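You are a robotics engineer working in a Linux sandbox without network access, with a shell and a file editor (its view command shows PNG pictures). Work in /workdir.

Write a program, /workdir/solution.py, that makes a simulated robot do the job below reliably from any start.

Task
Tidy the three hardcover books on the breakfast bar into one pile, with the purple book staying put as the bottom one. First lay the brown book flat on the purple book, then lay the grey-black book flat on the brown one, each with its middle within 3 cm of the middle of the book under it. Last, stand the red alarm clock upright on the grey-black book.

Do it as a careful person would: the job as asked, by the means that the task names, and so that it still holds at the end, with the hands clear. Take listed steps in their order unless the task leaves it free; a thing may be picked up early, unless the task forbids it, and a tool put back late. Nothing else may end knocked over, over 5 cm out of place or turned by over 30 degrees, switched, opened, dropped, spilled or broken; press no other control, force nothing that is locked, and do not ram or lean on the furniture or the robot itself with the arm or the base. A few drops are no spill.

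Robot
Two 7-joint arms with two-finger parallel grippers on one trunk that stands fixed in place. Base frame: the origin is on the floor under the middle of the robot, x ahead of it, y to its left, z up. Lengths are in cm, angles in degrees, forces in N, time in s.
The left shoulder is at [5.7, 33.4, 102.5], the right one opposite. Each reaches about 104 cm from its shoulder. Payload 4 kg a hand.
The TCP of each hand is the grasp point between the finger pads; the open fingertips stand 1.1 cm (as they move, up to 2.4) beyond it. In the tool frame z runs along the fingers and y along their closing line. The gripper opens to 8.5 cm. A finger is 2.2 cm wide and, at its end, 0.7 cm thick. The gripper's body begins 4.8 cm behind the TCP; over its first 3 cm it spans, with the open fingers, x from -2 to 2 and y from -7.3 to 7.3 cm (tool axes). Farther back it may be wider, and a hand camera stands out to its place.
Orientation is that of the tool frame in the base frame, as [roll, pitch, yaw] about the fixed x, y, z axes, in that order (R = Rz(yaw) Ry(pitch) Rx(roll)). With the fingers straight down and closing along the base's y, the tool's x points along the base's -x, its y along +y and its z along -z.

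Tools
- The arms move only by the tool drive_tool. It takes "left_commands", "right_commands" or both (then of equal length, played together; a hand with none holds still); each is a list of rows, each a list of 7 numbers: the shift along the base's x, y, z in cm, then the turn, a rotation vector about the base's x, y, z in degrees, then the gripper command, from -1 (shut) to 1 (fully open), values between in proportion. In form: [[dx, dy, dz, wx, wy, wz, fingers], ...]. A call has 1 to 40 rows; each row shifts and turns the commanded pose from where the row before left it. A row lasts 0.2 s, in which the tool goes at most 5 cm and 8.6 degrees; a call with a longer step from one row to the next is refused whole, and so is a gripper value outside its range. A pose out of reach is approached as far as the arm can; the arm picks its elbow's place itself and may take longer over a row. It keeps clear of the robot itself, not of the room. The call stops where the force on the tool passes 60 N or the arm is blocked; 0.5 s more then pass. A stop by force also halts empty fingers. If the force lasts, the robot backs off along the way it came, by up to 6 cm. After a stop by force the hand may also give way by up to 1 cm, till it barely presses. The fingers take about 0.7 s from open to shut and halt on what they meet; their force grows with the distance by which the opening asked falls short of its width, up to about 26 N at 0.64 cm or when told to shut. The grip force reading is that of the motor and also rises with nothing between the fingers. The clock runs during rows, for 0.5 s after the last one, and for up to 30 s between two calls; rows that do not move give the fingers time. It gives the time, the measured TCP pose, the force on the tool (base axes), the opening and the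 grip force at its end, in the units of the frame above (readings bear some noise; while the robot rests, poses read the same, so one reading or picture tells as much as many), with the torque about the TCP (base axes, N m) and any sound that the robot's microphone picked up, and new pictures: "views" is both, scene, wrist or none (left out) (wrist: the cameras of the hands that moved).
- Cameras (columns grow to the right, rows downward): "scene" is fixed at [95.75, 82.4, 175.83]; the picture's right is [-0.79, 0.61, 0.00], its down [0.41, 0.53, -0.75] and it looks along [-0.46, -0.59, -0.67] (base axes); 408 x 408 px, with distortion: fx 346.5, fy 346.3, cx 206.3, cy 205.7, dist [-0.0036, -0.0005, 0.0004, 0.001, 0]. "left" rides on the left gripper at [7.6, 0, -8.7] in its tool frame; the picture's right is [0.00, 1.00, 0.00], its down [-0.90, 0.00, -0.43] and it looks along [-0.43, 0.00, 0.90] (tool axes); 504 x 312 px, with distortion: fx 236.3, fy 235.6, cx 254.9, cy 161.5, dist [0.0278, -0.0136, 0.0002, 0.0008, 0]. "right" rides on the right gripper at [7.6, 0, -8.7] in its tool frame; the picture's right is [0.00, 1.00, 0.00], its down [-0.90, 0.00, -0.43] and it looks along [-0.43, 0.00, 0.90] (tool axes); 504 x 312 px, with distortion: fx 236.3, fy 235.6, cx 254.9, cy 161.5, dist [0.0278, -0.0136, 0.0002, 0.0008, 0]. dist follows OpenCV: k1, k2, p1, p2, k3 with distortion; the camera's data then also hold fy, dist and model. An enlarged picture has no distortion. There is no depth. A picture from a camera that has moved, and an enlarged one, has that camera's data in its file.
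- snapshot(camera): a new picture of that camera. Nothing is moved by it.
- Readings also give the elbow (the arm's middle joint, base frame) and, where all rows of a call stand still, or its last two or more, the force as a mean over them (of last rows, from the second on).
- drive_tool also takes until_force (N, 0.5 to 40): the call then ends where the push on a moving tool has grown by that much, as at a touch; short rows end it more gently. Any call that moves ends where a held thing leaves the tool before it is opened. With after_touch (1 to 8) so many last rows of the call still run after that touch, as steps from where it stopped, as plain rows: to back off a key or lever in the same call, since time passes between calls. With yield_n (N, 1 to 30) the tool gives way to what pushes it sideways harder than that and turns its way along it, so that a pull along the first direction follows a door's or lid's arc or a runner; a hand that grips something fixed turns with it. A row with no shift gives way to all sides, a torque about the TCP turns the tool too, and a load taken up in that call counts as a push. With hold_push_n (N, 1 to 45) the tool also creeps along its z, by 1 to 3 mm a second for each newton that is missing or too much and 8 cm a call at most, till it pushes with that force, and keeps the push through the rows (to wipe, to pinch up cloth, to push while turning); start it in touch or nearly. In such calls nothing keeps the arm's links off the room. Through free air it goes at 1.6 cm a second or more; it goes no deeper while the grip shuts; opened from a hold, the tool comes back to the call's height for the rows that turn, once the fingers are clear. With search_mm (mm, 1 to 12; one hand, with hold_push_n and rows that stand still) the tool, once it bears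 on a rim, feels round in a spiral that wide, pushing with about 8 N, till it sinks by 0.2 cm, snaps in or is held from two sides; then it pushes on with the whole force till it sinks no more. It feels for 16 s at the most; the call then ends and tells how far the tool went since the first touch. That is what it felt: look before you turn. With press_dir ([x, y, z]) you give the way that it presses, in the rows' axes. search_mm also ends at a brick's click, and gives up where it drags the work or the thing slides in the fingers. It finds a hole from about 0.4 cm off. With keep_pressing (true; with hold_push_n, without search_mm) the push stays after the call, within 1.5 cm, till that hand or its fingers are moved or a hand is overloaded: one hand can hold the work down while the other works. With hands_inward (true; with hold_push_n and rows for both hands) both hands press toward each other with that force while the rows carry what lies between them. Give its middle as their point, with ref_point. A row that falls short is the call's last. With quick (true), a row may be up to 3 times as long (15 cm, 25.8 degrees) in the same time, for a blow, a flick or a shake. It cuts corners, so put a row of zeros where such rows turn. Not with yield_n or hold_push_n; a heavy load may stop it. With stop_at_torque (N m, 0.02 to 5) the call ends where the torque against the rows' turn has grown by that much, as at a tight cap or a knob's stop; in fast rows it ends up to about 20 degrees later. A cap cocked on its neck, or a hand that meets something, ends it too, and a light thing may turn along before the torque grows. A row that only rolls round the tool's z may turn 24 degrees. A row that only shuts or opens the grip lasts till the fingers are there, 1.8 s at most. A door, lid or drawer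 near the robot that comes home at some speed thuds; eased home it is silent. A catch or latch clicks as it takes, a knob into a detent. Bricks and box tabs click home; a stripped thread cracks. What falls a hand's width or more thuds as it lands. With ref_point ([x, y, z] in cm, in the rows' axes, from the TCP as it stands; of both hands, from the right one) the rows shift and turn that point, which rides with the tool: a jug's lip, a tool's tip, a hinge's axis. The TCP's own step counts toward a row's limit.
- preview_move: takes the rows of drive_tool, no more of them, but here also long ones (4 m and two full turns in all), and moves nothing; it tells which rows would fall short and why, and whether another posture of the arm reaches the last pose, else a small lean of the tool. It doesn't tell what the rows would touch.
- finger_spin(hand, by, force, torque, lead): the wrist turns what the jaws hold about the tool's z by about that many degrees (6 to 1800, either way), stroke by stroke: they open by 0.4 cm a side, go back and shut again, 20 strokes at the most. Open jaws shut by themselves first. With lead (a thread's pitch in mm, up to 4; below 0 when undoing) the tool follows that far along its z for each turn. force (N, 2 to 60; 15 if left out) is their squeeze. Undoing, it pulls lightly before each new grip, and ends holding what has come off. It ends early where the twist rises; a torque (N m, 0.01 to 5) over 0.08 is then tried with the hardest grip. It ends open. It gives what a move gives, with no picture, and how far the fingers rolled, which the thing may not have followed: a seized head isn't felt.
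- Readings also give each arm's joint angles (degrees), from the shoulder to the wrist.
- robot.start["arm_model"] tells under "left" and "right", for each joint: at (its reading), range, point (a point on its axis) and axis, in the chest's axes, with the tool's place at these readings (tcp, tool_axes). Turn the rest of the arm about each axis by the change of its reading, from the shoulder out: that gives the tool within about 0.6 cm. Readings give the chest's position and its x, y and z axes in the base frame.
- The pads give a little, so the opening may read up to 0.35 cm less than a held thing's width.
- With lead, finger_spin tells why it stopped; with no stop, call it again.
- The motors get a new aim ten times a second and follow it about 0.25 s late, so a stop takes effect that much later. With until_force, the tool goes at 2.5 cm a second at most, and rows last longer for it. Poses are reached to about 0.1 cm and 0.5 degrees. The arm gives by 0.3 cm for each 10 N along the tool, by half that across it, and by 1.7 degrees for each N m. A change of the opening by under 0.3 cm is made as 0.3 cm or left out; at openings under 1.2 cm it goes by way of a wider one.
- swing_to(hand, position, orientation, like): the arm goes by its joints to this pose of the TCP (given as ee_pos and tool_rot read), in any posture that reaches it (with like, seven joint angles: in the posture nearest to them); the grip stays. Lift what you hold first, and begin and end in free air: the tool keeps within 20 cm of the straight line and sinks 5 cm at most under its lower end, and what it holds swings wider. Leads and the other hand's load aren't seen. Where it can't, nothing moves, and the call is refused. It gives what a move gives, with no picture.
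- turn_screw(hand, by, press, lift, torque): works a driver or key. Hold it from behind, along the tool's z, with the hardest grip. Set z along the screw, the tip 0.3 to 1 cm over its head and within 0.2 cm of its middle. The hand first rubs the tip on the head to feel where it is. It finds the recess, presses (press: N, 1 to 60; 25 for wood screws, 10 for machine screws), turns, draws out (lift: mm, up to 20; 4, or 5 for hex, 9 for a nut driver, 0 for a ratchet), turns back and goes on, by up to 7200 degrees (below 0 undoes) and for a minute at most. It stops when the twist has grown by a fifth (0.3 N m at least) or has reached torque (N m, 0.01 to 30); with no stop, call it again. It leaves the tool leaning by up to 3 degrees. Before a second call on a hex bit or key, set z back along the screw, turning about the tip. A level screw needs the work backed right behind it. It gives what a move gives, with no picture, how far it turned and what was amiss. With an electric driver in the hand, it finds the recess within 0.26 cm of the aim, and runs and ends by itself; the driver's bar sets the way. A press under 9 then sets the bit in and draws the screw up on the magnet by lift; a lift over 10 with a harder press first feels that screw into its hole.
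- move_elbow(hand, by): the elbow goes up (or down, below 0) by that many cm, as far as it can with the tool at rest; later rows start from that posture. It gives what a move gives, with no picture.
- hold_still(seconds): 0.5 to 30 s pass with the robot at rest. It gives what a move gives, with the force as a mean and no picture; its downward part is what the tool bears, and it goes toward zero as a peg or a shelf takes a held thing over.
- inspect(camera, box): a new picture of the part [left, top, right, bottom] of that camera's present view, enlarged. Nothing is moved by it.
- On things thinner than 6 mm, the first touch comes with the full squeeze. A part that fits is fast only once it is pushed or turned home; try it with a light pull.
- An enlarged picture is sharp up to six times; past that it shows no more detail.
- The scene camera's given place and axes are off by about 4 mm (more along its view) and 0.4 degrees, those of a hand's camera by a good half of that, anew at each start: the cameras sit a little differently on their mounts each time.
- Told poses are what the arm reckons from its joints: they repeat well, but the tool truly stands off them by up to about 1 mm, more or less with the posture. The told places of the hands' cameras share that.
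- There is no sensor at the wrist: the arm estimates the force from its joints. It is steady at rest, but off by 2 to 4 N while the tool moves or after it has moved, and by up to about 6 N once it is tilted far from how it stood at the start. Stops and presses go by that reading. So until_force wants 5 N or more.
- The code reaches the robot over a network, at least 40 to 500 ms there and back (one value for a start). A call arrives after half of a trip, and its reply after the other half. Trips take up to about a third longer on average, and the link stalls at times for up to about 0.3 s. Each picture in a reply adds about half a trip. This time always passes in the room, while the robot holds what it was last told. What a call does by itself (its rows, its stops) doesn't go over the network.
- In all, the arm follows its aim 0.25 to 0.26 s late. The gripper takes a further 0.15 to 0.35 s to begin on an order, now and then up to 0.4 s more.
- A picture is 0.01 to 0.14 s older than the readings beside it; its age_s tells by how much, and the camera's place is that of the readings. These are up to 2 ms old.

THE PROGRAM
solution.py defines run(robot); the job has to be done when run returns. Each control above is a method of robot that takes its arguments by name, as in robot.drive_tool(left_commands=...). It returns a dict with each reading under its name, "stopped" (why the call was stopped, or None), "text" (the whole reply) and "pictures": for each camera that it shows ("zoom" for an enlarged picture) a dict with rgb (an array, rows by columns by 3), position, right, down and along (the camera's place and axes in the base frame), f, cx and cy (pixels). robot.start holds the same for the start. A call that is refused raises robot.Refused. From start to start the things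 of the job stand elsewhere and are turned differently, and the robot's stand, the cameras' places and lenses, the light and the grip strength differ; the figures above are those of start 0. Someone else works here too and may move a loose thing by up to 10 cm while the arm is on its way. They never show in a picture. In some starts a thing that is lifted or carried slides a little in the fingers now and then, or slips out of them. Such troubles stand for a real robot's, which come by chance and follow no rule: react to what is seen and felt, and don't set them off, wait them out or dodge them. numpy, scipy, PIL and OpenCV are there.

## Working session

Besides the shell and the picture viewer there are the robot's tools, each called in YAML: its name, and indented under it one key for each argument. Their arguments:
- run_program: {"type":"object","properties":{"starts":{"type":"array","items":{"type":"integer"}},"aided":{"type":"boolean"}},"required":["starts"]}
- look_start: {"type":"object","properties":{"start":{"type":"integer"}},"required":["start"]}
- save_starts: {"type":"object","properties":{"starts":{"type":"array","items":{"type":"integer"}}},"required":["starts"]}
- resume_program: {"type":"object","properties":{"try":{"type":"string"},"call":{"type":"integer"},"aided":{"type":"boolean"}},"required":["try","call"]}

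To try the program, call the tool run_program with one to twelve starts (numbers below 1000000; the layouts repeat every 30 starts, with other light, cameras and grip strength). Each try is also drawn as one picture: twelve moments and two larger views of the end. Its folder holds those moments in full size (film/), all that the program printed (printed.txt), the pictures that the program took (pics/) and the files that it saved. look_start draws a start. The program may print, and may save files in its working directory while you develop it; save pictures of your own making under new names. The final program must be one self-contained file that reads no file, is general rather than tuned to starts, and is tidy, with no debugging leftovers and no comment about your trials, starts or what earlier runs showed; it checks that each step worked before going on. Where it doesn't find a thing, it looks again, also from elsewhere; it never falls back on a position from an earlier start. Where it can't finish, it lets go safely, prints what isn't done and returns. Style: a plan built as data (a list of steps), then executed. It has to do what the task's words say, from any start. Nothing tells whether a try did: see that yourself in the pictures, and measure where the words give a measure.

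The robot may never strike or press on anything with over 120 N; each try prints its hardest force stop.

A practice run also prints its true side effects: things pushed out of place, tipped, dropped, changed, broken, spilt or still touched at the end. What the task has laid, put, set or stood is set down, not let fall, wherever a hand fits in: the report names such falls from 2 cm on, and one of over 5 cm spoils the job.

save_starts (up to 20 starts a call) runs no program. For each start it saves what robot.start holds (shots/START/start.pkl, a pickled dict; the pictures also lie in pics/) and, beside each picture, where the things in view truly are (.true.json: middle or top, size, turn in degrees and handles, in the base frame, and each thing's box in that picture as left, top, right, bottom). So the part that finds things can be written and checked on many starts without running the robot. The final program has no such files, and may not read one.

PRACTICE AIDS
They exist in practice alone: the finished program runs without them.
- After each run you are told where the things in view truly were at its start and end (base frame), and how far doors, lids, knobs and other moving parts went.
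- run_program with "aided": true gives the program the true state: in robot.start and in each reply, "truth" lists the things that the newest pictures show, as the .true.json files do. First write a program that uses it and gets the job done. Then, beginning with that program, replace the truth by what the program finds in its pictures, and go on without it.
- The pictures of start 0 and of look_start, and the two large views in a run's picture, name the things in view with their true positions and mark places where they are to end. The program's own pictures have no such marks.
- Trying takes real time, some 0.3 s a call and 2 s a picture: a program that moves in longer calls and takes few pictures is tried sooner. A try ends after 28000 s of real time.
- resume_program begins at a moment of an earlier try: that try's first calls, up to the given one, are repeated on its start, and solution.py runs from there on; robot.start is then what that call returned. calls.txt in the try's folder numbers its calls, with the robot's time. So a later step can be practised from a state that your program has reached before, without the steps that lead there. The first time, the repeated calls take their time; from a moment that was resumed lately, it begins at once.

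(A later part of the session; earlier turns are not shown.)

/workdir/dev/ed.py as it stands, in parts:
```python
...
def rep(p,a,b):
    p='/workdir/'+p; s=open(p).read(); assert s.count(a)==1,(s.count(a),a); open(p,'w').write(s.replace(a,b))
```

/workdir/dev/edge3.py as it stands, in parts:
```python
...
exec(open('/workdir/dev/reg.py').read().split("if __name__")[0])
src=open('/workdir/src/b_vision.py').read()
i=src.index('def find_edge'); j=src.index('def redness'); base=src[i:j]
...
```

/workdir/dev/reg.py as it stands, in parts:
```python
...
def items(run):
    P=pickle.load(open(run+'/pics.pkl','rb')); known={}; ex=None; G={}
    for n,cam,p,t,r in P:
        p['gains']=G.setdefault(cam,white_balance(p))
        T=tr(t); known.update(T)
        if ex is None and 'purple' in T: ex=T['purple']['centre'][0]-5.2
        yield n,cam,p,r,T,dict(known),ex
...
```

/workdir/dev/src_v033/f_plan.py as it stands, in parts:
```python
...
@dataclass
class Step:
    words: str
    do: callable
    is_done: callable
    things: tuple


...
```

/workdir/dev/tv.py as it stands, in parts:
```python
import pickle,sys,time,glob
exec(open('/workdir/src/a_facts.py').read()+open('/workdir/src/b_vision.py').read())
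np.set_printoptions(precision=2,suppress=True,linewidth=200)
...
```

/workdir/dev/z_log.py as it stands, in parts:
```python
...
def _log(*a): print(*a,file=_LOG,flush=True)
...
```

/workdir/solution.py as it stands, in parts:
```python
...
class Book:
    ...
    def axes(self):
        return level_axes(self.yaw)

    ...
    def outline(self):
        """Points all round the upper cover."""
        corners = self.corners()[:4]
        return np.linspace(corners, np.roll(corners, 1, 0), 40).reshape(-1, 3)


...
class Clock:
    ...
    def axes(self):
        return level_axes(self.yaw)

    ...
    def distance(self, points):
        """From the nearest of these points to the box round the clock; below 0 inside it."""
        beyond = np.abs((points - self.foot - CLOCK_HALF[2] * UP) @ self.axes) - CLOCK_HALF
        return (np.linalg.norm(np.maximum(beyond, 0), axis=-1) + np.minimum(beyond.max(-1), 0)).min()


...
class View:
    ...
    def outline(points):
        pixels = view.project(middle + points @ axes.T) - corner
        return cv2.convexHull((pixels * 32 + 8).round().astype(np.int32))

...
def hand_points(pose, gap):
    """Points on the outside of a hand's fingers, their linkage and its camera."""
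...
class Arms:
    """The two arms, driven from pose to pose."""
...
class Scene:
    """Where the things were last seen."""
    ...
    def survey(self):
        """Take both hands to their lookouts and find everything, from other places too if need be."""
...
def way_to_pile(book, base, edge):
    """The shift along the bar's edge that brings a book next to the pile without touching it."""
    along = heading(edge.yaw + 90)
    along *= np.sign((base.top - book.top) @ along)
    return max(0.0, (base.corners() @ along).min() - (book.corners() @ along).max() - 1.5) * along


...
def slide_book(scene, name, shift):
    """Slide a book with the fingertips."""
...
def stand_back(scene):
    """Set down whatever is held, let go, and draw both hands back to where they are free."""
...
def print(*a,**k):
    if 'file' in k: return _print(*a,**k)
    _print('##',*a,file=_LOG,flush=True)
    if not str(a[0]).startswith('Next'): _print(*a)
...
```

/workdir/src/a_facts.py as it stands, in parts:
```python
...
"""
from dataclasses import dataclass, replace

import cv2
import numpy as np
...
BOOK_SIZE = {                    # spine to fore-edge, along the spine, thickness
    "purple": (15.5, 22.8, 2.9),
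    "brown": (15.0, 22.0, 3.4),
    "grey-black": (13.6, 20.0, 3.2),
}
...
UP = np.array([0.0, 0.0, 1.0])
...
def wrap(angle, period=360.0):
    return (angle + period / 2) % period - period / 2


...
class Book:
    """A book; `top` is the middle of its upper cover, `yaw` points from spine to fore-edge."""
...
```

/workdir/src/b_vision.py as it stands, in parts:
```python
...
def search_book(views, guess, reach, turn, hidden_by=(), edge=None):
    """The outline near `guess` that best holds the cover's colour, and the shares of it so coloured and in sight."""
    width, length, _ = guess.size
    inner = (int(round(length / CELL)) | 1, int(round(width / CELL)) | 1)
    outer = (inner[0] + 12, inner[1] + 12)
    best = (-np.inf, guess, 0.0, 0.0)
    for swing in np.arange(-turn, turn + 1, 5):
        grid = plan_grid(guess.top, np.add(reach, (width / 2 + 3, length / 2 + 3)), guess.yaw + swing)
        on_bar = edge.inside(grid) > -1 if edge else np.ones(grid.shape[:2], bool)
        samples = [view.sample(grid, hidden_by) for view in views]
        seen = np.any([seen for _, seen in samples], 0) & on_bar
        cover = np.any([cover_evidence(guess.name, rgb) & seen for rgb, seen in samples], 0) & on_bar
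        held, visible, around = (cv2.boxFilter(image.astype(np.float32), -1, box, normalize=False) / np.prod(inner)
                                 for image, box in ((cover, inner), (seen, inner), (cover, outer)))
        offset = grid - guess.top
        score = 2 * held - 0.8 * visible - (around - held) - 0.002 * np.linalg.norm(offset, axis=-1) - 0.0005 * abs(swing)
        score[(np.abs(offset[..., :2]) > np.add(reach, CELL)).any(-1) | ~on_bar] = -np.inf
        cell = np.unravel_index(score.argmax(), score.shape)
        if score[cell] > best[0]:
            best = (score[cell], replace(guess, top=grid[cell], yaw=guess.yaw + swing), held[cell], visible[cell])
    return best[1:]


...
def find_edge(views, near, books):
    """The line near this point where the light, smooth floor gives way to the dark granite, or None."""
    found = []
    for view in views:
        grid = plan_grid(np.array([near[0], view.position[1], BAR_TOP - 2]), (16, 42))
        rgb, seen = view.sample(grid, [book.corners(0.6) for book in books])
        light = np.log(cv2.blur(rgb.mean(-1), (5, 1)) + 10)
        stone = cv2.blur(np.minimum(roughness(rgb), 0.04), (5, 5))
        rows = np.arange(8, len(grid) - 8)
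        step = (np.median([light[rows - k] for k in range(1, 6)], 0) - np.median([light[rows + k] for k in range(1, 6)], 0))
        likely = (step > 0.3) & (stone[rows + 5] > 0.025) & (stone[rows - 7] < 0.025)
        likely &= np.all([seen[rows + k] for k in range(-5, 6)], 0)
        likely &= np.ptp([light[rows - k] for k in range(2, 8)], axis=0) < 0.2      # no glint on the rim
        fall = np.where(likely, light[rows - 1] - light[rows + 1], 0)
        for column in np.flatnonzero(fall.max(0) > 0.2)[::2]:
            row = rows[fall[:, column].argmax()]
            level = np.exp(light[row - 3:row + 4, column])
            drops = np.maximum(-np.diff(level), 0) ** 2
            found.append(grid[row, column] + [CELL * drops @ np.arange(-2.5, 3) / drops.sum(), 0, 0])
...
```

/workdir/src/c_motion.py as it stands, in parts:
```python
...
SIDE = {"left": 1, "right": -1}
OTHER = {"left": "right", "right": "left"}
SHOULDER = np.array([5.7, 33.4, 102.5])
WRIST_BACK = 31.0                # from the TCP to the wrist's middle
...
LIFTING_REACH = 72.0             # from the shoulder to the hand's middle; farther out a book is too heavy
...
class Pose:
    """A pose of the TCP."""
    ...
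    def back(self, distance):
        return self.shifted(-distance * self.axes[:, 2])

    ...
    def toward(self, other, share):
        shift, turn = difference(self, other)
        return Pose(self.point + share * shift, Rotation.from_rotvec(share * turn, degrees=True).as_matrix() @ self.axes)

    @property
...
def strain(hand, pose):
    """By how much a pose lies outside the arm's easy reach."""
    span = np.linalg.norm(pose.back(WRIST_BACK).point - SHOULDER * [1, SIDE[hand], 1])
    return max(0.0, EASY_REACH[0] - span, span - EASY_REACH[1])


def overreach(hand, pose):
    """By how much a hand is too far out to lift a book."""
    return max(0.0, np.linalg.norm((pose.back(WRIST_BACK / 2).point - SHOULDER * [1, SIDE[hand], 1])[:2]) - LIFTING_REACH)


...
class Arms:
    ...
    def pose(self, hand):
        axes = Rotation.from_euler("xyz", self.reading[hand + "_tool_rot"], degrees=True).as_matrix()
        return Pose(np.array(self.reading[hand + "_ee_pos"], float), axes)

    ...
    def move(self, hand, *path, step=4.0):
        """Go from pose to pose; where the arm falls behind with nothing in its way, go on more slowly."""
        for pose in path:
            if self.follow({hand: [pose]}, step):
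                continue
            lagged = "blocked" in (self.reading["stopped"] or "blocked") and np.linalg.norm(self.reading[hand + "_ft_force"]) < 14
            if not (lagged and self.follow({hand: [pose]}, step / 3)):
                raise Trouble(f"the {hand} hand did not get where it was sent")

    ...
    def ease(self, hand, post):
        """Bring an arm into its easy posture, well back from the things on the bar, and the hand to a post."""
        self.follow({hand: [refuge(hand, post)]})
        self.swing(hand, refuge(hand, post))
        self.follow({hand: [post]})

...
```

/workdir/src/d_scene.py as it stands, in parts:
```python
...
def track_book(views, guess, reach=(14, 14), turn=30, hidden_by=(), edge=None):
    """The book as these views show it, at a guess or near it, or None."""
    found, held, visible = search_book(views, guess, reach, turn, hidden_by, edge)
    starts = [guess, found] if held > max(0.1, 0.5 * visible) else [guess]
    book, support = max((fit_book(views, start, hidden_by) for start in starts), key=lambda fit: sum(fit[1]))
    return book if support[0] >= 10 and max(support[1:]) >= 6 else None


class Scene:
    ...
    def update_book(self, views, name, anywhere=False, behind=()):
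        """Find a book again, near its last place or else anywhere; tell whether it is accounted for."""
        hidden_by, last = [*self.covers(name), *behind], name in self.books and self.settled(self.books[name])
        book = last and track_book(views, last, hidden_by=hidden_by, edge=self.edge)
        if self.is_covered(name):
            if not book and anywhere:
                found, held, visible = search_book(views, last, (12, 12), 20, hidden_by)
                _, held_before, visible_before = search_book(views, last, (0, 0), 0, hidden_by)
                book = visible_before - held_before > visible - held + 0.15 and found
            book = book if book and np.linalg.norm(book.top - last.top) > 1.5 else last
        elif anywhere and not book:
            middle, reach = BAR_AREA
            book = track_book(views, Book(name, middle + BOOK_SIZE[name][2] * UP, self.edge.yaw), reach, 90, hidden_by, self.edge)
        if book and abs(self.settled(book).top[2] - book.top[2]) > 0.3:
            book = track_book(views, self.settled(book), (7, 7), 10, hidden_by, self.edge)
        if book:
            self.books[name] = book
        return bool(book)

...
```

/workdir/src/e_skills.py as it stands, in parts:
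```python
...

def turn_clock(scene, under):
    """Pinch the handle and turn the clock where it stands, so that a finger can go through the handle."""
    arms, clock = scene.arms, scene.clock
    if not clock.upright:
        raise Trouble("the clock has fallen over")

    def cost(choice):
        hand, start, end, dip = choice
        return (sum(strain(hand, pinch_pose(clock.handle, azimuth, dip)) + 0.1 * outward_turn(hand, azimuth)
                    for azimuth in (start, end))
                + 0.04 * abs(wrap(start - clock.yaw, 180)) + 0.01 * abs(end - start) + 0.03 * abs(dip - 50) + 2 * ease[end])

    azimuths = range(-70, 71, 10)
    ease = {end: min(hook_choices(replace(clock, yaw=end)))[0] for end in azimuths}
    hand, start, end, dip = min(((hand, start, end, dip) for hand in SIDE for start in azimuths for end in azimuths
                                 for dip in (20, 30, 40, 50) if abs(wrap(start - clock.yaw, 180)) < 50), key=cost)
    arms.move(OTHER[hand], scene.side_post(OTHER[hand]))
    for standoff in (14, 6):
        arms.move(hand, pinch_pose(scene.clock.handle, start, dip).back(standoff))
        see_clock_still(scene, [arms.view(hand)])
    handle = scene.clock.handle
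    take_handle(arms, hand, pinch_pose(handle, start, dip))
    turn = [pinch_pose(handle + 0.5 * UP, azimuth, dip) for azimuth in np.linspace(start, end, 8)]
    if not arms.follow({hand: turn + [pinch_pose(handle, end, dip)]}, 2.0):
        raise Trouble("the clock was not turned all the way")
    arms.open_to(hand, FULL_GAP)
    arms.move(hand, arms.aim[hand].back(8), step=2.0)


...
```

```bash
cd /workdir; cat > /tmp/e.py <<'EOF'
exec(open('/workdir/dev/ed.py').read())
rep('src/a_facts.py','from dataclasses import dataclass, replace\n','from dataclasses import dataclass, replace\nfrom typing import Callable\n')
rep('src/f_plan.py','''class Step:
    words: str
    do: callable
    is_done: callable
''','''class Step:
    """What a step is called, the skill that does it, the check that it holds, and the books that both are given."""
    words: str
    do: Callable
    is_done: Callable
''')
EOF
python3 /tmp/e.py; sh dev/build.sh final; python3 - <<'EOF'
import ast,re,collections
s=open('/workdir/solution.py').read(); t=ast.parse(s)
names=[]
for n in ast.walk(t):
    if isinstance(n,(ast.FunctionDef,ast.ClassDef)): names.append(n.name)
    if isinstance(n,ast.Name) and isinstance(n.ctx,ast.Store): names.append(n.id)
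    if isinstance(n,ast.arg): names.append(n.arg)
    if isinstance(n,ast.alias): names.append(n.asname or n.name)
print('once:',[k for k in set(names) if len(re.findall(r'\b'+k+r'\b',s))<2])
for f in ast.walk(t):
    if isinstance(f,ast.FunctionDef):
        loads={n.id for n in ast.walk(f) if isinstance(n,ast.Name) and isinstance(n.ctx,ast.Load)}
        st={n.id for n in ast.walk(f) if isinstance(n,ast.Name) and isinstance(n.ctx,ast.Store)}|{a.arg for a in f.args.args}
        u=st-loads-{'_','self'}
        if u: print(f.name,u)
for i,l in enumerate(s.split('\n'),1):
    if len(l)>120: print(i,len(l),l.strip()[:60])
print(re.findall(r'open\(|truth|pickle|import \w+',s))
EOF
python3 -m pyflakes solution.py 2>&1 | head -3; python3 -m pycodestyle --max-line-length=120 solution.py 2>&1 | head
```

```text
1228 solution.py
once: ['run']
turn_clock {'under'}
226 122 score = 2 * held - 0.8 * visible - (around - held) - 0.002 *
294 124 step = (np.median([light[rows - k] for k in range(1, 6)], 0)
443 121 return Pose(self.point + share * shift, Rotation.from_rotvec
477 122 return max(0.0, np.linalg.norm((pose.back(WRIST_BACK / 2).po
554 130 lagged = "blocked" in (self.reading["stopped"] or "blocked")
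734 130 book = track_book(views, Book(name, middle + BOOK_SIZE[name]
1076 124 + 0.04 * abs(wrap(start - clock.yaw, 180)) + 0.01 * abs(end 
['import dataclass', 'import Callable', 'import cv2', 'import numpy', 'import least_squares', 'import Rotation']
python3.13: No module named pyflakes
python3.13: No module named pycodestyle
```

```bash
cd /workdir; cat > /tmp/e.py <<'EOF'
exec(open('/workdir/dev/ed.py').read())
rep('src/b_vision.py','''        score = 2 * held - 0.8 * visible - (around - held) - 0.002 * np.linalg.norm(offset, axis=-1) - 0.0005 * abs(swing)
''','''        score = 2 * held - 0.8 * visible - (around - held)
        score = score - 0.002 * np.linalg.norm(offset, axis=-1) - 0.0005 * abs(swing)
''')
rep('src/b_vision.py','''        step = (np.median([light[rows - k] for k in range(1, 6)], 0) - np.median([light[rows + k] for k in range(1, 6)], 0))
        likely = (step > 0.3) &''','''        nearer, farther = (np.median([light[rows + sign * k] for k in range(1, 6)], 0) for sign in (-1, 1))
        likely = (nearer - farther > 0.3) &''')
rep('src/c_motion.py','''        return Pose(self.point + share * shift, Rotation.from_rotvec(share * turn, degrees=True).as_matrix() @ self.axes)
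''','''        spin = Rotation.from_rotvec(share * turn, degrees=True).as_matrix()
        return Pose(self.point + share * shift, spin @ self.axes)
''')
rep('src/c_motion.py','''    span = np.linalg.norm(pose.back(WRIST_BACK).point - SHOULDER * [1, SIDE[hand], 1])
''','''    span = np.linalg.norm(pose.back(WRIST_BACK).point - SHOULDER[hand])
''')
rep('src/c_motion.py','''    return max(0.0, np.linalg.norm((pose.back(WRIST_BACK / 2).point - SHOULDER * [1, SIDE[hand], 1])[:2]) - LIFTING_REACH)
''','''    return max(0.0, np.linalg.norm((pose.back(WRIST_BACK / 2).point - SHOULDER[hand])[:2]) - LIFTING_REACH)
''')
rep('src/c_motion.py','SHOULDER = np.array([5.7, 33.4, 102.5])','SHOULDER = {hand: np.array([5.7, 33.4 * side, 102.5]) for hand, side in SIDE.items()}')
rep('src/c_motion.py','''            lagged = "blocked" in (self.reading["stopped"] or "blocked") and np.linalg.norm(self.reading[hand + "_ft_force"]) < 14
''','''            stop, force = self.reading["stopped"], np.linalg.norm(self.reading[hand + "_ft_force"])
            lagged = (not stop or "blocked" in stop) and force < 14
''')
rep('src/d_scene.py','''            book = track_book(views, Book(name, middle + BOOK_SIZE[name][2] * UP, self.edge.yaw), reach, 90, hidden_by, self.edge)
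''','''            guess = Book(name, middle + BOOK_SIZE[name][2] * UP, self.edge.yaw)
            book = track_book(views, guess, reach, 90, hidden_by, self.edge)
''')
rep('src/e_skills.py','''                + 0.04 * abs(wrap(start - clock.yaw, 180)) + 0.01 * abs(end - start) + 0.03 * abs(dip - 50) + 2 * ease[end])
''','''                + 0.04 * abs(wrap(start - clock.yaw, 180)) + 0.01 * abs(end - start) + 0.03 * abs(dip - 50)
                + 2 * hooking[end])
''')
rep('src/e_skills.py','    ease = {end: min(hook_choices','    hooking = {end: min(hook_choices')
rep('src/e_skills.py','def turn_clock(scene, under):','def turn_clock(scene, _under):')
EOF
python3 /tmp/e.py; grep -n SHOULDER src/*.py dev/z_log.py; awk 'length>120' src/*.py; sh dev/build.sh
```

```text
src/c_motion.py:7:SHOULDER = {hand: np.array([5.7, 33.4 * side, 102.5]) for hand, side in SIDE.items()}
src/c_motion.py:68:    span = np.linalg.norm(pose.back(WRIST_BACK).point - SHOULDER[hand])
src/c_motion.py:74:    return max(0.0, np.linalg.norm((pose.back(WRIST_BACK / 2).point - SHOULDER[hand])[:2]) - LIFTING_REACH)
1294 solution.py
```

run_program:
  starts: [127,128,129,130,131,132,133,134,135,136,137,138]
  aided: true

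```text
start 127: the program ran to its end; ended at 203 s after 115 calls; force stops 0; side effects: none; picture: runs/036_start127/film.png
truly, at the start (base frame, cm): book middle [61.8, 29.5, 93.2], turned -46.0 degrees; book middle [61.5, 2.6, 93.0], turned 0.0 degrees; book middle [61.0, -27.0, 93.1], turned 0.0 degrees; alarm clock middle [77.6, 23.9, 99.1], turned 26.0 degrees
truly, at the end (base frame, cm): book middle [61.4, 2.9, 96.1], turned 0.0 degrees; book middle [61.5, 2.6, 93.0], turned -1.0 degrees; book middle [61.4, 3.0, 99.4], turned 2.0 degrees; alarm clock middle [62.0, 1.9, 108.6], turned 25.0 degrees
truly, parts that move: kitchen scale tare button slides from 0 (shut) to 2 (open) mm: -0 at the start, -0 to -0 on the way, -0 at the end
Done: the books are piled and the clock stands on them.

start 128: the program ran to its end; ended at 207 s after 131 calls; force stops 0; side effects: none; picture: runs/036_start128/film.png
truly, at the start (base frame, cm): book middle [71.8, 24.5, 93.2], turned -46.0 degrees; book middle [71.5, -2.4, 93.0], turned 0.0 degrees; book middle [71.0, -32.0, 93.1], turned 0.0 degrees; alarm clock middle [90.4, -10.5, 99.1], turned -21.0 degrees
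truly, at the end (base frame, cm): book middle [71.3, -2.3, 96.1], turned 1.0 degrees; book middle [71.5, -2.4, 93.0], turned 0.0 degrees; book middle [71.3, -2.5, 99.4], turned 1.0 degrees; alarm clock middle [70.3, -2.7, 108.6], turned -41.0 degrees
truly, parts that move: kitchen scale tare button slides from 0 (shut) to 2 (open) mm: -0 at the start, -0 to -0 on the way, -0 at the end; kitchen faucet tap lever turns from 0 (shut) to 40 (open) degrees: -0 at the start, -0 to -0 on the way, -0 at the end; kitchen faucet spout turns from 0 (shut) to 60 (open) degrees: 40 at the start, 40 to 40 on the way, 40 at the end
Done: the books are piled and the clock stands on them.

start 129: the program ran to its end; ended at 192 s after 117 calls; force stops 0; side effects: none; picture: runs/036_start129/film.png
truly, at the start (base frame, cm): book middle [71.8, 34.5, 93.2], turned -46.0 degrees; book middle [71.5, 7.6, 93.0], turned 0.0 degrees; book middle [71.0, -22.0, 93.1], turned 0.0 degrees; alarm clock middle [86.3, 1.8, 99.1], turned -31.0 degrees
truly, at the end (base frame, cm): book middle [71.3, 7.8, 96.1], turned -1.0 degrees; book middle [71.5, 7.6, 93.0], turned -1.0 degrees; book middle [71.5, 7.6, 99.4], turned -3.0 degrees; alarm clock middle [70.8, 8.3, 108.6], turned -35.0 degrees
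truly, parts that move: kitchen scale tare button slides from 0 (shut) to 2 (open) mm: -0 at the start, -0 to -0 on the way, -0 at the end; kitchen faucet tap lever turns from 0 (shut) to 40 (open) degrees: -0 at the start, -0 to -0 on the way, -0 at the end
Done: the books are piled and the clock stands on them.

start 130: the program ran to its end; ended at 187 s after 117 calls; force stops 0; side effects: none; picture: runs/036_start130/film.png
truly, at the start (base frame, cm): book middle [66.8, 29.5, 93.2], turned -46.0 degrees; book middle [66.5, 2.6, 93.0], turned 0.0 degrees; book middle [66.0, -27.0, 93.1], turned 0.0 degrees; alarm clock middle [80.0, -21.9, 99.1], turned 61.0 degrees
truly, at the end (base frame, cm): book middle [66.5, 2.4, 96.1], turned 4.0 degrees; book middle [66.5, 2.6, 93.0], turned 2.0 degrees; book middle [66.1, 2.0, 99.4], turned 4.0 degrees; alarm clock middle [66.3, 1.8, 108.6], turned 66.0 degrees
truly, parts that move: kitchen scale tare button slides from 0 (shut) to 2 (open) mm: -0 at the start, -0 to -0 on the way, -0 at the end; kitchen faucet tap lever turns from 0 (shut) to 40 (open) degrees: -0 at the start, -0 to -0 on the way, -0 at the end
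Done: the books are piled and the clock stands on them.

start 131: the program ran to its end; ended at 269 s after 139 calls; force stops 0; side effects: none; picture: runs/036_start131/film.png
truly, at the start (base frame, cm): book middle [66.8, 24.5, 93.2], turned -46.0 degrees; book middle [66.5, -2.4, 93.0], turned 0.0 degrees; book middle [66.0, -32.0, 93.1], turned 0.0 degrees; alarm clock middle [80.3, -18.4, 99.1], turned -65.0 degrees
truly, at the end (base frame, cm): book middle [66.1, -2.1, 96.1], turned -2.0 degrees; book middle [66.5, -2.4, 93.0], turned -2.0 degrees; book middle [65.9, -2.2, 99.4], turned -4.0 degrees; alarm clock middle [65.4, -1.4, 108.6], turned -65.0 degrees
truly, parts that move: kitchen scale tare button slides from 0 (shut) to 2 (open) mm: -0 at the start, -0 to -0 on the way, -0 at the end; kitchen faucet tap lever turns from 0 (shut) to 40 (open) degrees: -0 at the start, -0 to -0 on the way, -0 at the end
Trouble: the brown book has slipped in the fingers
Done: the books are piled and the clock stands on them.

start 132: the program ran to its end; ended at 209 s after 115 calls; force stops 0; side effects: none; picture: runs/036_start132/film.png
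truly, at the start (base frame, cm): book middle [61.8, 29.5, 93.2], turned -46.0 degrees; book middle [61.5, 2.6, 93.0], turned 0.0 degrees; book middle [61.0, -27.0, 93.1], turned 0.0 degrees; alarm clock middle [76.1, 14.6, 99.1], turned -151.0 degrees
truly, at the end (base frame, cm): book middle [61.5, 2.6, 96.1], turned 2.0 degrees; book middle [61.5, 2.6, 93.0], turned 1.0 degrees; book middle [61.6, 2.3, 99.4], turned 2.0 degrees; alarm clock middle [61.3, 2.4, 108.6], turned -149.0 degrees
truly, parts that move: kitchen scale tare button slides from 0 (shut) to 2 (open) mm: -0 at the start, -0 to -0 on the way, -0 at the end
Done: the books are piled and the clock stands on them.

start 133: the program ran to its end; ended at 236 s after 141 calls; force stops 0; side effects: none; picture: runs/036_start133/film.png
truly, at the start (base frame, cm): book middle [66.8, 34.5, 93.2], turned -46.0 degrees; book middle [66.5, 7.6, 93.0], turned 0.0 degrees; book middle [66.0, -22.0, 93.1], turned 0.0 degrees; alarm clock middle [84.4, -0.8, 99.1], turned -162.0 degrees
truly, at the end (base frame, cm): book middle [66.5, 7.8, 96.1], turned 4.0 degrees; book middle [66.5, 7.6, 93.0], turned 1.0 degrees; book middle [66.4, 7.3, 99.4], turned 5.0 degrees; alarm clock middle [66.0, 6.9, 108.6], turned -154.0 degrees
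truly, parts that move: kitchen scale tare button slides from 0 (shut) to 2 (open) mm: -0 at the start, -0 to -0 on the way, -0 at the end; kitchen faucet tap lever turns from 0 (shut) to 40 (open) degrees: -0 at the start, -0 to -0 on the way, -0 at the end; kitchen faucet spout turns from 0 (shut) to 60 (open) degrees: 40 at the start, 40 to 40 on the way, 40 at the end
Trouble: the spine of the brown book is no longer within reach
Done: the books are piled and the clock stands on them.

start 134: the program ran to its end; ended at 210 s after 115 calls; force stops 0; side effects: none; picture: runs/036_start134/film.png
truly, at the start (base frame, cm): book middle [61.8, 29.5, 93.2], turned -46.0 degrees; book middle [61.5, 2.6, 93.0], turned 0.0 degrees; book middle [61.0, -27.0, 93.1], turned 0.0 degrees; alarm clock middle [77.6, -7.6, 99.1], turned -175.0 degrees
truly, at the end (base frame, cm): book middle [61.1, 3.1, 96.1], turned -3.0 degrees; book middle [61.5, 2.6, 93.0], turned -2.0 degrees; book middle [61.3, 3.0, 99.4], turned -3.0 degrees; alarm clock middle [60.0, 3.6, 108.6], turned -171.0 degrees
truly, parts that move: kitchen scale tare button slides from 0 (shut) to 2 (open) mm: -0 at the start, -0 to -0 on the way, -0 at the end; kitchen faucet tap lever turns from 0 (shut) to 40 (open) degrees: -0 at the start, -0 to -0 on the way, -0 at the end; kitchen faucet spout turns from 0 (shut) to 60 (open) degrees: 40 at the start, 40 to 40 on the way, 40 at the end
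Done: the books are piled and the clock stands on them.

start 135: the program ran to its end; ended at 221 s after 129 calls; force stops 0; side effects: none; picture: runs/036_start135/film.png
truly, at the start (base frame, cm): book middle [66.8, 29.5, 93.2], turned -46.0 degrees; book middle [66.5, 2.6, 93.0], turned 0.0 degrees; book middle [66.0, -27.0, 93.1], turned 0.0 degrees; alarm clock middle [79.9, -14.4, 99.1], turned 6.0 degrees
truly, at the end (base frame, cm): book middle [66.6, 2.6, 96.1], turned 5.0 degrees; book middle [66.5, 2.6, 93.0], turned 1.0 degrees; book middle [66.4, 2.3, 99.4], turned 7.0 degrees; alarm clock middle [67.2, 1.2, 108.6], turned 46.0 degrees
truly, parts that move: kitchen scale tare button slides from 0 (shut) to 2 (open) mm: -0 at the start, -0 to -0 on the way, -0 at the end; kitchen faucet tap lever turns from 0 (shut) to 40 (open) degrees: -0 at the start, -0 to -0 on the way, -0 at the end
Done: the books are piled and the clock stands on them.

start 136: the program ran to its end; ended at 235 s after 134 calls; force stops 0; side effects: none; picture: runs/036_start136/film.png
truly, at the start (base frame, cm): book middle [71.8, 24.5, 93.2], turned -46.0 degrees; book middle [71.5, -2.4, 93.0], turned 0.0 degrees; book middle [71.0, -32.0, 93.1], turned 0.0 degrees; alarm clock middle [86.7, 9.4, 99.1], turned 157.0 degrees
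truly, at the end (base frame, cm): book middle [71.6, -2.4, 96.1], turned -1.0 degrees; book middle [71.5, -2.4, 93.0], turned 0.0 degrees; book middle [71.6, -2.4, 99.4], turned -1.0 degrees; alarm clock middle [71.7, -2.0, 108.6], turned 128.0 degrees
truly, parts that move: kitchen scale tare button slides from 0 (shut) to 2 (open) mm: -0 at the start, -0 to -0 on the way, -0 at the end
Done: the books are piled and the clock stands on them.

start 137: the program ran to its end; ended at 218 s after 117 calls; force stops 0; side effects: none; picture: runs/036_start137/film.png
truly, at the start (base frame, cm): book middle [66.8, 24.5, 93.2], turned -46.0 degrees; book middle [66.5, -2.4, 93.0], turned 0.0 degrees; book middle [66.0, -32.0, 93.1], turned 0.0 degrees; alarm clock middle [83.1, -11.2, 99.1], turned 70.0 degrees
truly, at the end (base frame, cm): book middle [66.5, -2.9, 96.1], turned 2.0 degrees; book middle [66.5, -2.4, 93.0], turned 2.0 degrees; book middle [66.4, -2.9, 99.4], turned 1.0 degrees; alarm clock middle [67.4, -2.5, 108.6], turned 69.0 degrees
truly, parts that move: kitchen scale tare button slides from 0 (shut) to 2 (open) mm: -0 at the start, -0 to -0 on the way, -0 at the end; kitchen faucet tap lever turns from 0 (shut) to 40 (open) degrees: -0 at the start, -0 to -0 on the way, -0 at the end; kitchen faucet spout turns from 0 (shut) to 60 (open) degrees: 40 at the start, 40 to 40 on the way, 40 at the end
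Done: the books are piled and the clock stands on them.

start 138: the program ran to its end; ended at 192 s after 117 calls; force stops 0; side effects: none; picture: runs/036_start138/film.png
truly, at the start (base frame, cm): book middle [66.8, 34.5, 93.2], turned -46.0 degrees; book middle [66.5, 7.6, 93.0], turned 0.0 degrees; book middle [66.0, -22.0, 93.1], turned 0.0 degrees; alarm clock middle [81.4, 16.8, 99.1], turned -137.0 degrees
truly, at the end (base frame, cm): book middle [66.4, 8.0, 96.1], turned -2.0 degrees; book middle [66.5, 7.6, 93.0], turned -2.0 degrees; book middle [66.2, 7.8, 99.4], turned -4.0 degrees; alarm clock middle [65.5, 8.9, 108.6], turned -140.0 degrees
truly, parts that move: kitchen scale tare button slides from 0 (shut) to 2 (open) mm: -0 at the start, -0 to -0 on the way, -0 at the end
Done: the books are piled and the clock stands on them.
```

```bash
cd /workdir; cat dev/sim2.py; cat > dev/moved.py <<'EOF'
import glob,re,numpy as np
for run in sorted(glob.glob('/workdir/runs/0[23]*_start*')):
    try: L=open(run+'/log.txt').read().split('\n')
    except Exception: continue
    P={}; touched=set(); step=''
    for l in L:
        if l.startswith('## Next'): step=l
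        if 'open_to' in l or 'slide_book>feel' in l:
            touched|={'clock'} if 'clock' in step else {'brown','grey-black'}
        if 'TRUTH' in l:
            for k,c,y in re.findall(r'(\S+)=\[(.*?)\] yaw(\S+)',l):
                c=np.array([float(x) for x in c.split(',')])
                if k in P and k not in touched and np.linalg.norm(c-P[k])>1.5 and abs(c[2]-P[k][2])<0.5: print(run.split('/')[-1],l.split()[0],k,(c-P[k])[:2].round(1),re.search(r"\[.*?\]",l)[0][:45])
                P[k]=c
        if "'survey'" in l and 'snap right' in l: touched=set()
EOF
python3 dev/moved.py
```

```text
import sys
sys.path.insert(0,'dev')
import tq
exec(''.join(open(f'/workdir/src/{f}.py').read() for f in ('a_facts','b_vision','c_motion','d_scene','e_skills')))
np.set_printoptions(precision=1,suppress=True,linewidth=200)
for n,h,py,ys in(('brown','right',7.6,(33,35,37,39,42)),('grey-black','left',-2.4,(-28,-32,-35,-38,-41))):
  for px in(66.5,72.0):
    for yaw in(-19,-11,-5,0,10,19):
      s=''
      for y in ys:
        base=Book('purple',np.array([px,py,94.4 if n=='brown' else 97.8]))
        E=Edge(np.array([px-5.2,0,BAR_TOP]),0.0)
        b=Book(n,np.array([px-0.3,y,BAR_TOP+BOOK_SIZE[n][2]]),yaw)
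        e,sk=choose_grip(h,b,base,E); w=way_to_pile(b,base,E)
        if e>6 and np.linalg.norm(w)>4: s+=f' | y{y}: slide            '; continue
        b2=replace(b,top=np.r_[px-5.2-4+b.size[0]/2*np.cos(np.radians(yaw)),y,b.top[2]]); g,_=spine_grip(h,b2,E,sk); L=lifting_pose(h,g,b2,base,E)
        q0=[69,72,12,60,116,52,-56] if h=='right' else [68,72,-1,65,110,73,-49]
        q,r=tq.ARM[h].ik(L.point+[0,0,1.5],L.axes,q0)
        s+=f' | y{y}:{sk:+3d} e{e:4.1f} st{strain(h,g):.1f} o{overreach(h,L):.1f} T{tq.torque(h,q,8 if n=="brown" else 6)[0]:.1f}'
      print(n[:5],px,f'{yaw:3d}',s)
print(tq.torque('right',[68,73,12,59,115,51,-55],8), tq.torque('right',[64,70,10,70,141,52,-74],8))
020_start2 21 brown [ 6.3 -2.3] ['lay_book', 'take_book', 'view']
020_start5 16 brown [ 5.9 -3. ] ['lay_book', 'take_book', 'view']
020_start6 21 brown [5.7 2.8] ['lay_book', 'take_book', 'view']
023_start14 16 brown [4.4 0.7] ['lay_book', 'take_book', 'view']
023_start14 20 brown [2.  0.3] ['survey', 'views_from', 'view']
023_start15 16 brown [2.6 0.2] ['lay_book', 'take_book', 'view']
023_start15 20 brown [2.5 0.1] ['survey', 'views_from', 'view']
023_start16 16 brown [6.6 2.4] ['lay_book', 'take_book', 'view']
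023_start16 20 brown [2.4 0.9] ['survey', 'views_from', 'view']
023_start18 132 clock [ 0.9 10. ] ['survey', 'views_from', 'view']
023_start18 138 clock [0.6 3. ] ['survey', 'views_from', 'view']
023_start18 147 clock [0.7 2.9] ['survey', 'views_from', 'view']
023_start18 150 clock [ 0.8 10. ] ['survey', 'views_from', 'view']
023_start30 56 brown [9.1 1.5] ['lay_book', 'take_book', 'view']
025_start18 9 clock [ 2.4 -2.9] ['unhook_clock', 'view']
027_start30 14 brown [8.4 0. ] ['lay_book', 'take_book', 'view']
027_start33 58 grey-black [ 4.2 -3.9] ['lay_book', 'take_book', 'view']
027_start41 38 brown [4.9 3.2] ['lay_book', 'take_book', 'view']
027_start42 16 brown [ 2.1 -0.5] ['lay_book', 'take_book', 'view']
027_start42 20 brown [ 3.4 -0.7] ['survey', 'views_from', 'view']
028_start32 16 brown [ 6.2 -0.1] ['lay_book', 'take_book', 'view']
029_start49 16 brown [4.5 0. ] ['lay_book', 'take_book', 'view']
029_start49 20 brown [4.4 0.1] ['survey', 'views_from', 'view']
029_start62 16 brown [9.3 1.8] ['lay_book', 'take_book', 'view']
029_start67 38 brown [ 3.4 -3.6] ['lay_book', 'take_book', 'view']
033_start49 60 grey-black [ 2.6 -5.4] ['lay_book', 'take_book', 'view']
033_start49 64 grey-black [ 1.2 -2.4] ['survey', 'views_from', 'view']
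033_start78 16 brown [4.3 1.2] ['lay_book', 'take_book', 'view']
033_start78 20 brown [3.7 1.1] ['survey', 'views_from', 'view']
033_start90 33 brown [3.6 8.3] ['lay_book', 'take_book', 'view']
033_start92 16 brown [ 5.2 -2. ] ['lay_book', 'take_book', 'view']
033_start93 58 grey-black [ 4.3 -0.2] ['lay_book', 'take_book', 'view']
033_start93 62 grey-black [ 3.4 -0.1] ['survey', 'views_from', 'view']
034_start104 16 brown [8.8 0.3] ['lay_book', 'take_book', 'view']
034_start94 16 brown [ 5.6 -2.5] ['lay_book', 'take_book', 'view']
034_start99 16 brown [4.2 4.5] ['lay_book', 'take_book', 'view']
034_start99 20 brown [2.6 2.6] ['survey', 'views_from', 'view']
035_start101 16 brown [ 2.6 -0.9] ['lay_book', 'take_book', 'view']
035_start101 20 brown [ 5.3 -1.7] ['survey', 'views_from', 'view']
035_start108 58 grey-black [ 2.9 -5.4] ['lay_book', 'take_book', 'view']
035_start109 58 grey-black [ 3.3 -4. ] ['lay_book', 'take_book', 'view']
036_start133 16 brown [ 6.  -0.7] ['lay_book', 'take_book', 'view']
036_start133 20 brown [ 2.5 -0.3] ['survey', 'views_from', 'view']
```

```bash
cd /workdir; cat > dev/x6.py <<'EOF'

_plan=_run
_cs=choose_stroke
def choose_stroke(scene,book,shift):
    r=_cs(scene,book,shift); p=r[2][2]
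    _log('      stroke',book.name,shift,r[0],'gap',r[1],'start',p.point,'dir',p.axes[:,2],'room',round(min(scene.clock.distance(hand_points(q,r[1])) for q in r[2]),2)); return r
def _run(robot):
    scene=Scene(Arms(robot)); scene.survey()
    name='brown' if scene.clock.foot[1]>scene.books['purple'].top[1] else 'grey-black'
    b=scene.books[name]
    way=way_to_pile(b,scene.books['purple'],scene.edge)
    if np.linalg.norm(way)>2:
        slide_book(scene,name,way*0.9); stand_back(scene); scene.survey(); b=scene.books[name]
    d=0
    while d<9 and scene.clock.distance(replace(b,top=b.top+[d+0.2,0,0]).outline())>1.0: d+=0.2
    _log('   push',name,d)
    slide_book(scene,name,np.array([d,0,0.])); stand_back(scene); scene.survey()
    robot.start={**robot.start,**scene.arms.reading}
    _log('## SETUP DONE')
    _plan(robot)
EOF
cat src/*.py dev/z_log.py dev/x6.py > solution.py; python3 -m py_compile solution.py
```

```text
(no output)
```

run_program:
  starts: [127,130,135,132,125,136]
  aided: true

```text
start 127: the program ran to its end; ended at 280 s after 160 calls; force stops 0; side effects: none; picture: runs/037_start127/film.png
truly, at the start (base frame, cm): book middle [61.8, 29.5, 93.2], turned -46.0 degrees; book middle [61.5, 2.6, 93.0], turned 0.0 degrees; book middle [61.0, -27.0, 93.1], turned 0.0 degrees; alarm clock middle [77.6, 23.9, 99.1], turned 26.0 degrees
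truly, at the end (base frame, cm): book middle [61.4, 2.8, 96.1], turned 2.0 degrees; book middle [61.5, 2.6, 93.0], turned 0.0 degrees; book middle [61.3, 2.5, 99.4], turned 3.0 degrees; alarm clock middle [61.4, 1.9, 108.6], turned 27.0 degrees
truly, parts that move: kitchen scale tare button slides from 0 (shut) to 2 (open) mm: -0 at the start, -0 to -0 on the way, -0 at the end
Done: the books are piled and the clock stands on them.

start 130: the program ran to its end; ended at 244 s after 151 calls; force stops 0; side effects: none; picture: runs/037_start130/film.png
truly, at the start (base frame, cm): book middle [66.8, 29.5, 93.2], turned -46.0 degrees; book middle [66.5, 2.6, 93.0], turned 0.0 degrees; book middle [66.0, -27.0, 93.1], turned 0.0 degrees; alarm clock middle [80.0, -21.9, 99.1], turned 61.0 degrees
truly, at the end (base frame, cm): book middle [66.6, 2.9, 96.1], turned -1.0 degrees; book middle [66.5, 2.6, 93.0], turned -1.0 degrees; book middle [66.2, 2.9, 99.4], turned -1.0 degrees; alarm clock middle [65.9, 2.6, 108.6], turned 63.0 degrees
truly, parts that move: kitchen scale tare button slides from 0 (shut) to 2 (open) mm: -0 at the start, -0 to -0 on the way, -0 at the end; kitchen faucet tap lever turns from 0 (shut) to 40 (open) degrees: -0 at the start, -0 to -0 on the way, -0 at the end
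Done: the books are piled and the clock stands on them.

start 135: the program ran to its end; ended at 353 s after 207 calls; force stops 0; side effects: none; picture: runs/037_start135/film.png
truly, at the start (base frame, cm): book middle [66.8, 29.5, 93.2], turned -46.0 degrees; book middle [66.5, 2.6, 93.0], turned 0.0 degrees; book middle [66.0, -27.0, 93.1], turned 0.0 degrees; alarm clock middle [79.9, -14.4, 99.1], turned 6.0 degrees
truly, at the end (base frame, cm): book middle [66.7, 2.5, 96.1], turned -1.0 degrees; book middle [66.5, 2.6, 93.0], turned 0.0 degrees; book middle [66.6, 2.6, 99.4], turned -1.0 degrees; alarm clock middle [66.7, 2.7, 108.6], turned 51.0 degrees
truly, parts that move: kitchen scale tare button slides from 0 (shut) to 2 (open) mm: -0 at the start, -0 to -0 on the way, -0 at the end; kitchen faucet tap lever turns from 0 (shut) to 40 (open) degrees: -0 at the start, -0 to -0 on the way, -0 at the end
Trouble: the brown book has slipped in the fingers
Trouble: the brown book has slipped in the fingers
Done: the books are piled and the clock stands on them.

start 132: the program ran to its end; ended at 286 s after 157 calls; force stops 0; side effects: none; picture: runs/037_start132/film.png
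truly, at the start (base frame, cm): book middle [61.8, 29.5, 93.2], turned -46.0 degrees; book middle [61.5, 2.6, 93.0], turned 0.0 degrees; book middle [61.0, -27.0, 93.1], turned 0.0 degrees; alarm clock middle [76.1, 14.6, 99.1], turned -151.0 degrees
truly, at the end (base frame, cm): book middle [61.4, 2.7, 96.1], turned 1.0 degrees; book middle [61.5, 2.6, 93.0], turned 0.0 degrees; book middle [61.6, 2.7, 99.4], turned 1.0 degrees; alarm clock middle [61.0, 2.4, 108.6], turned -149.0 degrees
truly, parts that move: kitchen scale tare button slides from 0 (shut) to 2 (open) mm: -0 at the start, -0 to -0 on the way, -0 at the end
Done: the books are piled and the clock stands on them.

start 125: the program ran to its end; ended at 318 s after 170 calls; force stops 0; side effects: none; picture: runs/037_start125/film.png
truly, at the start (base frame, cm): book middle [61.8, 34.5, 93.2], turned -46.0 degrees; book middle [61.5, 7.6, 93.0], turned 0.0 degrees; book middle [61.0, -22.0, 93.1], turned 0.0 degrees; alarm clock middle [75.9, -10.4, 99.1], turned 165.0 degrees
truly, at the end (base frame, cm): book middle [61.4, 7.7, 96.1], turned 1.0 degrees; book middle [61.5, 7.6, 93.0], turned 0.0 degrees; book middle [61.6, 7.6, 99.4], turned 1.0 degrees; alarm clock middle [61.4, 7.7, 108.6], turned 159.0 degrees
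truly, parts that move: kitchen scale tare button slides from 0 (shut) to 2 (open) mm: -0 at the start, -0 to -0 on the way, -0 at the end; kitchen faucet tap lever turns from 0 (shut) to 40 (open) degrees: -0 at the start, -0 to -0 on the way, -0 at the end
Done: the books are piled and the clock stands on them.

start 136: the program ran to its end; ended at 301 s after 177 calls; force stops 0; side effects: none; picture: runs/037_start136/film.png
truly, at the start (base frame, cm): book middle [71.8, 24.5, 93.2], turned -46.0 degrees; book middle [71.5, -2.4, 93.0], turned 0.0 degrees; book middle [71.0, -32.0, 93.1], turned 0.0 degrees; alarm clock middle [86.7, 9.4, 99.1], turned 157.0 degrees
truly, at the end (base frame, cm): book middle [71.5, -2.5, 96.1], turned 0.0 degrees; book middle [71.5, -2.4, 93.0], turned 0.0 degrees; book middle [71.5, -2.5, 99.4], turned -1.0 degrees; alarm clock middle [71.5, -2.1, 108.6], turned 129.0 degrees
truly, parts that move: kitchen scale tare button slides from 0 (shut) to 2 (open) mm: -0 at the start, -0 to -0 on the way, -0 at the end
Done: the books are piled and the clock stands on them.
```

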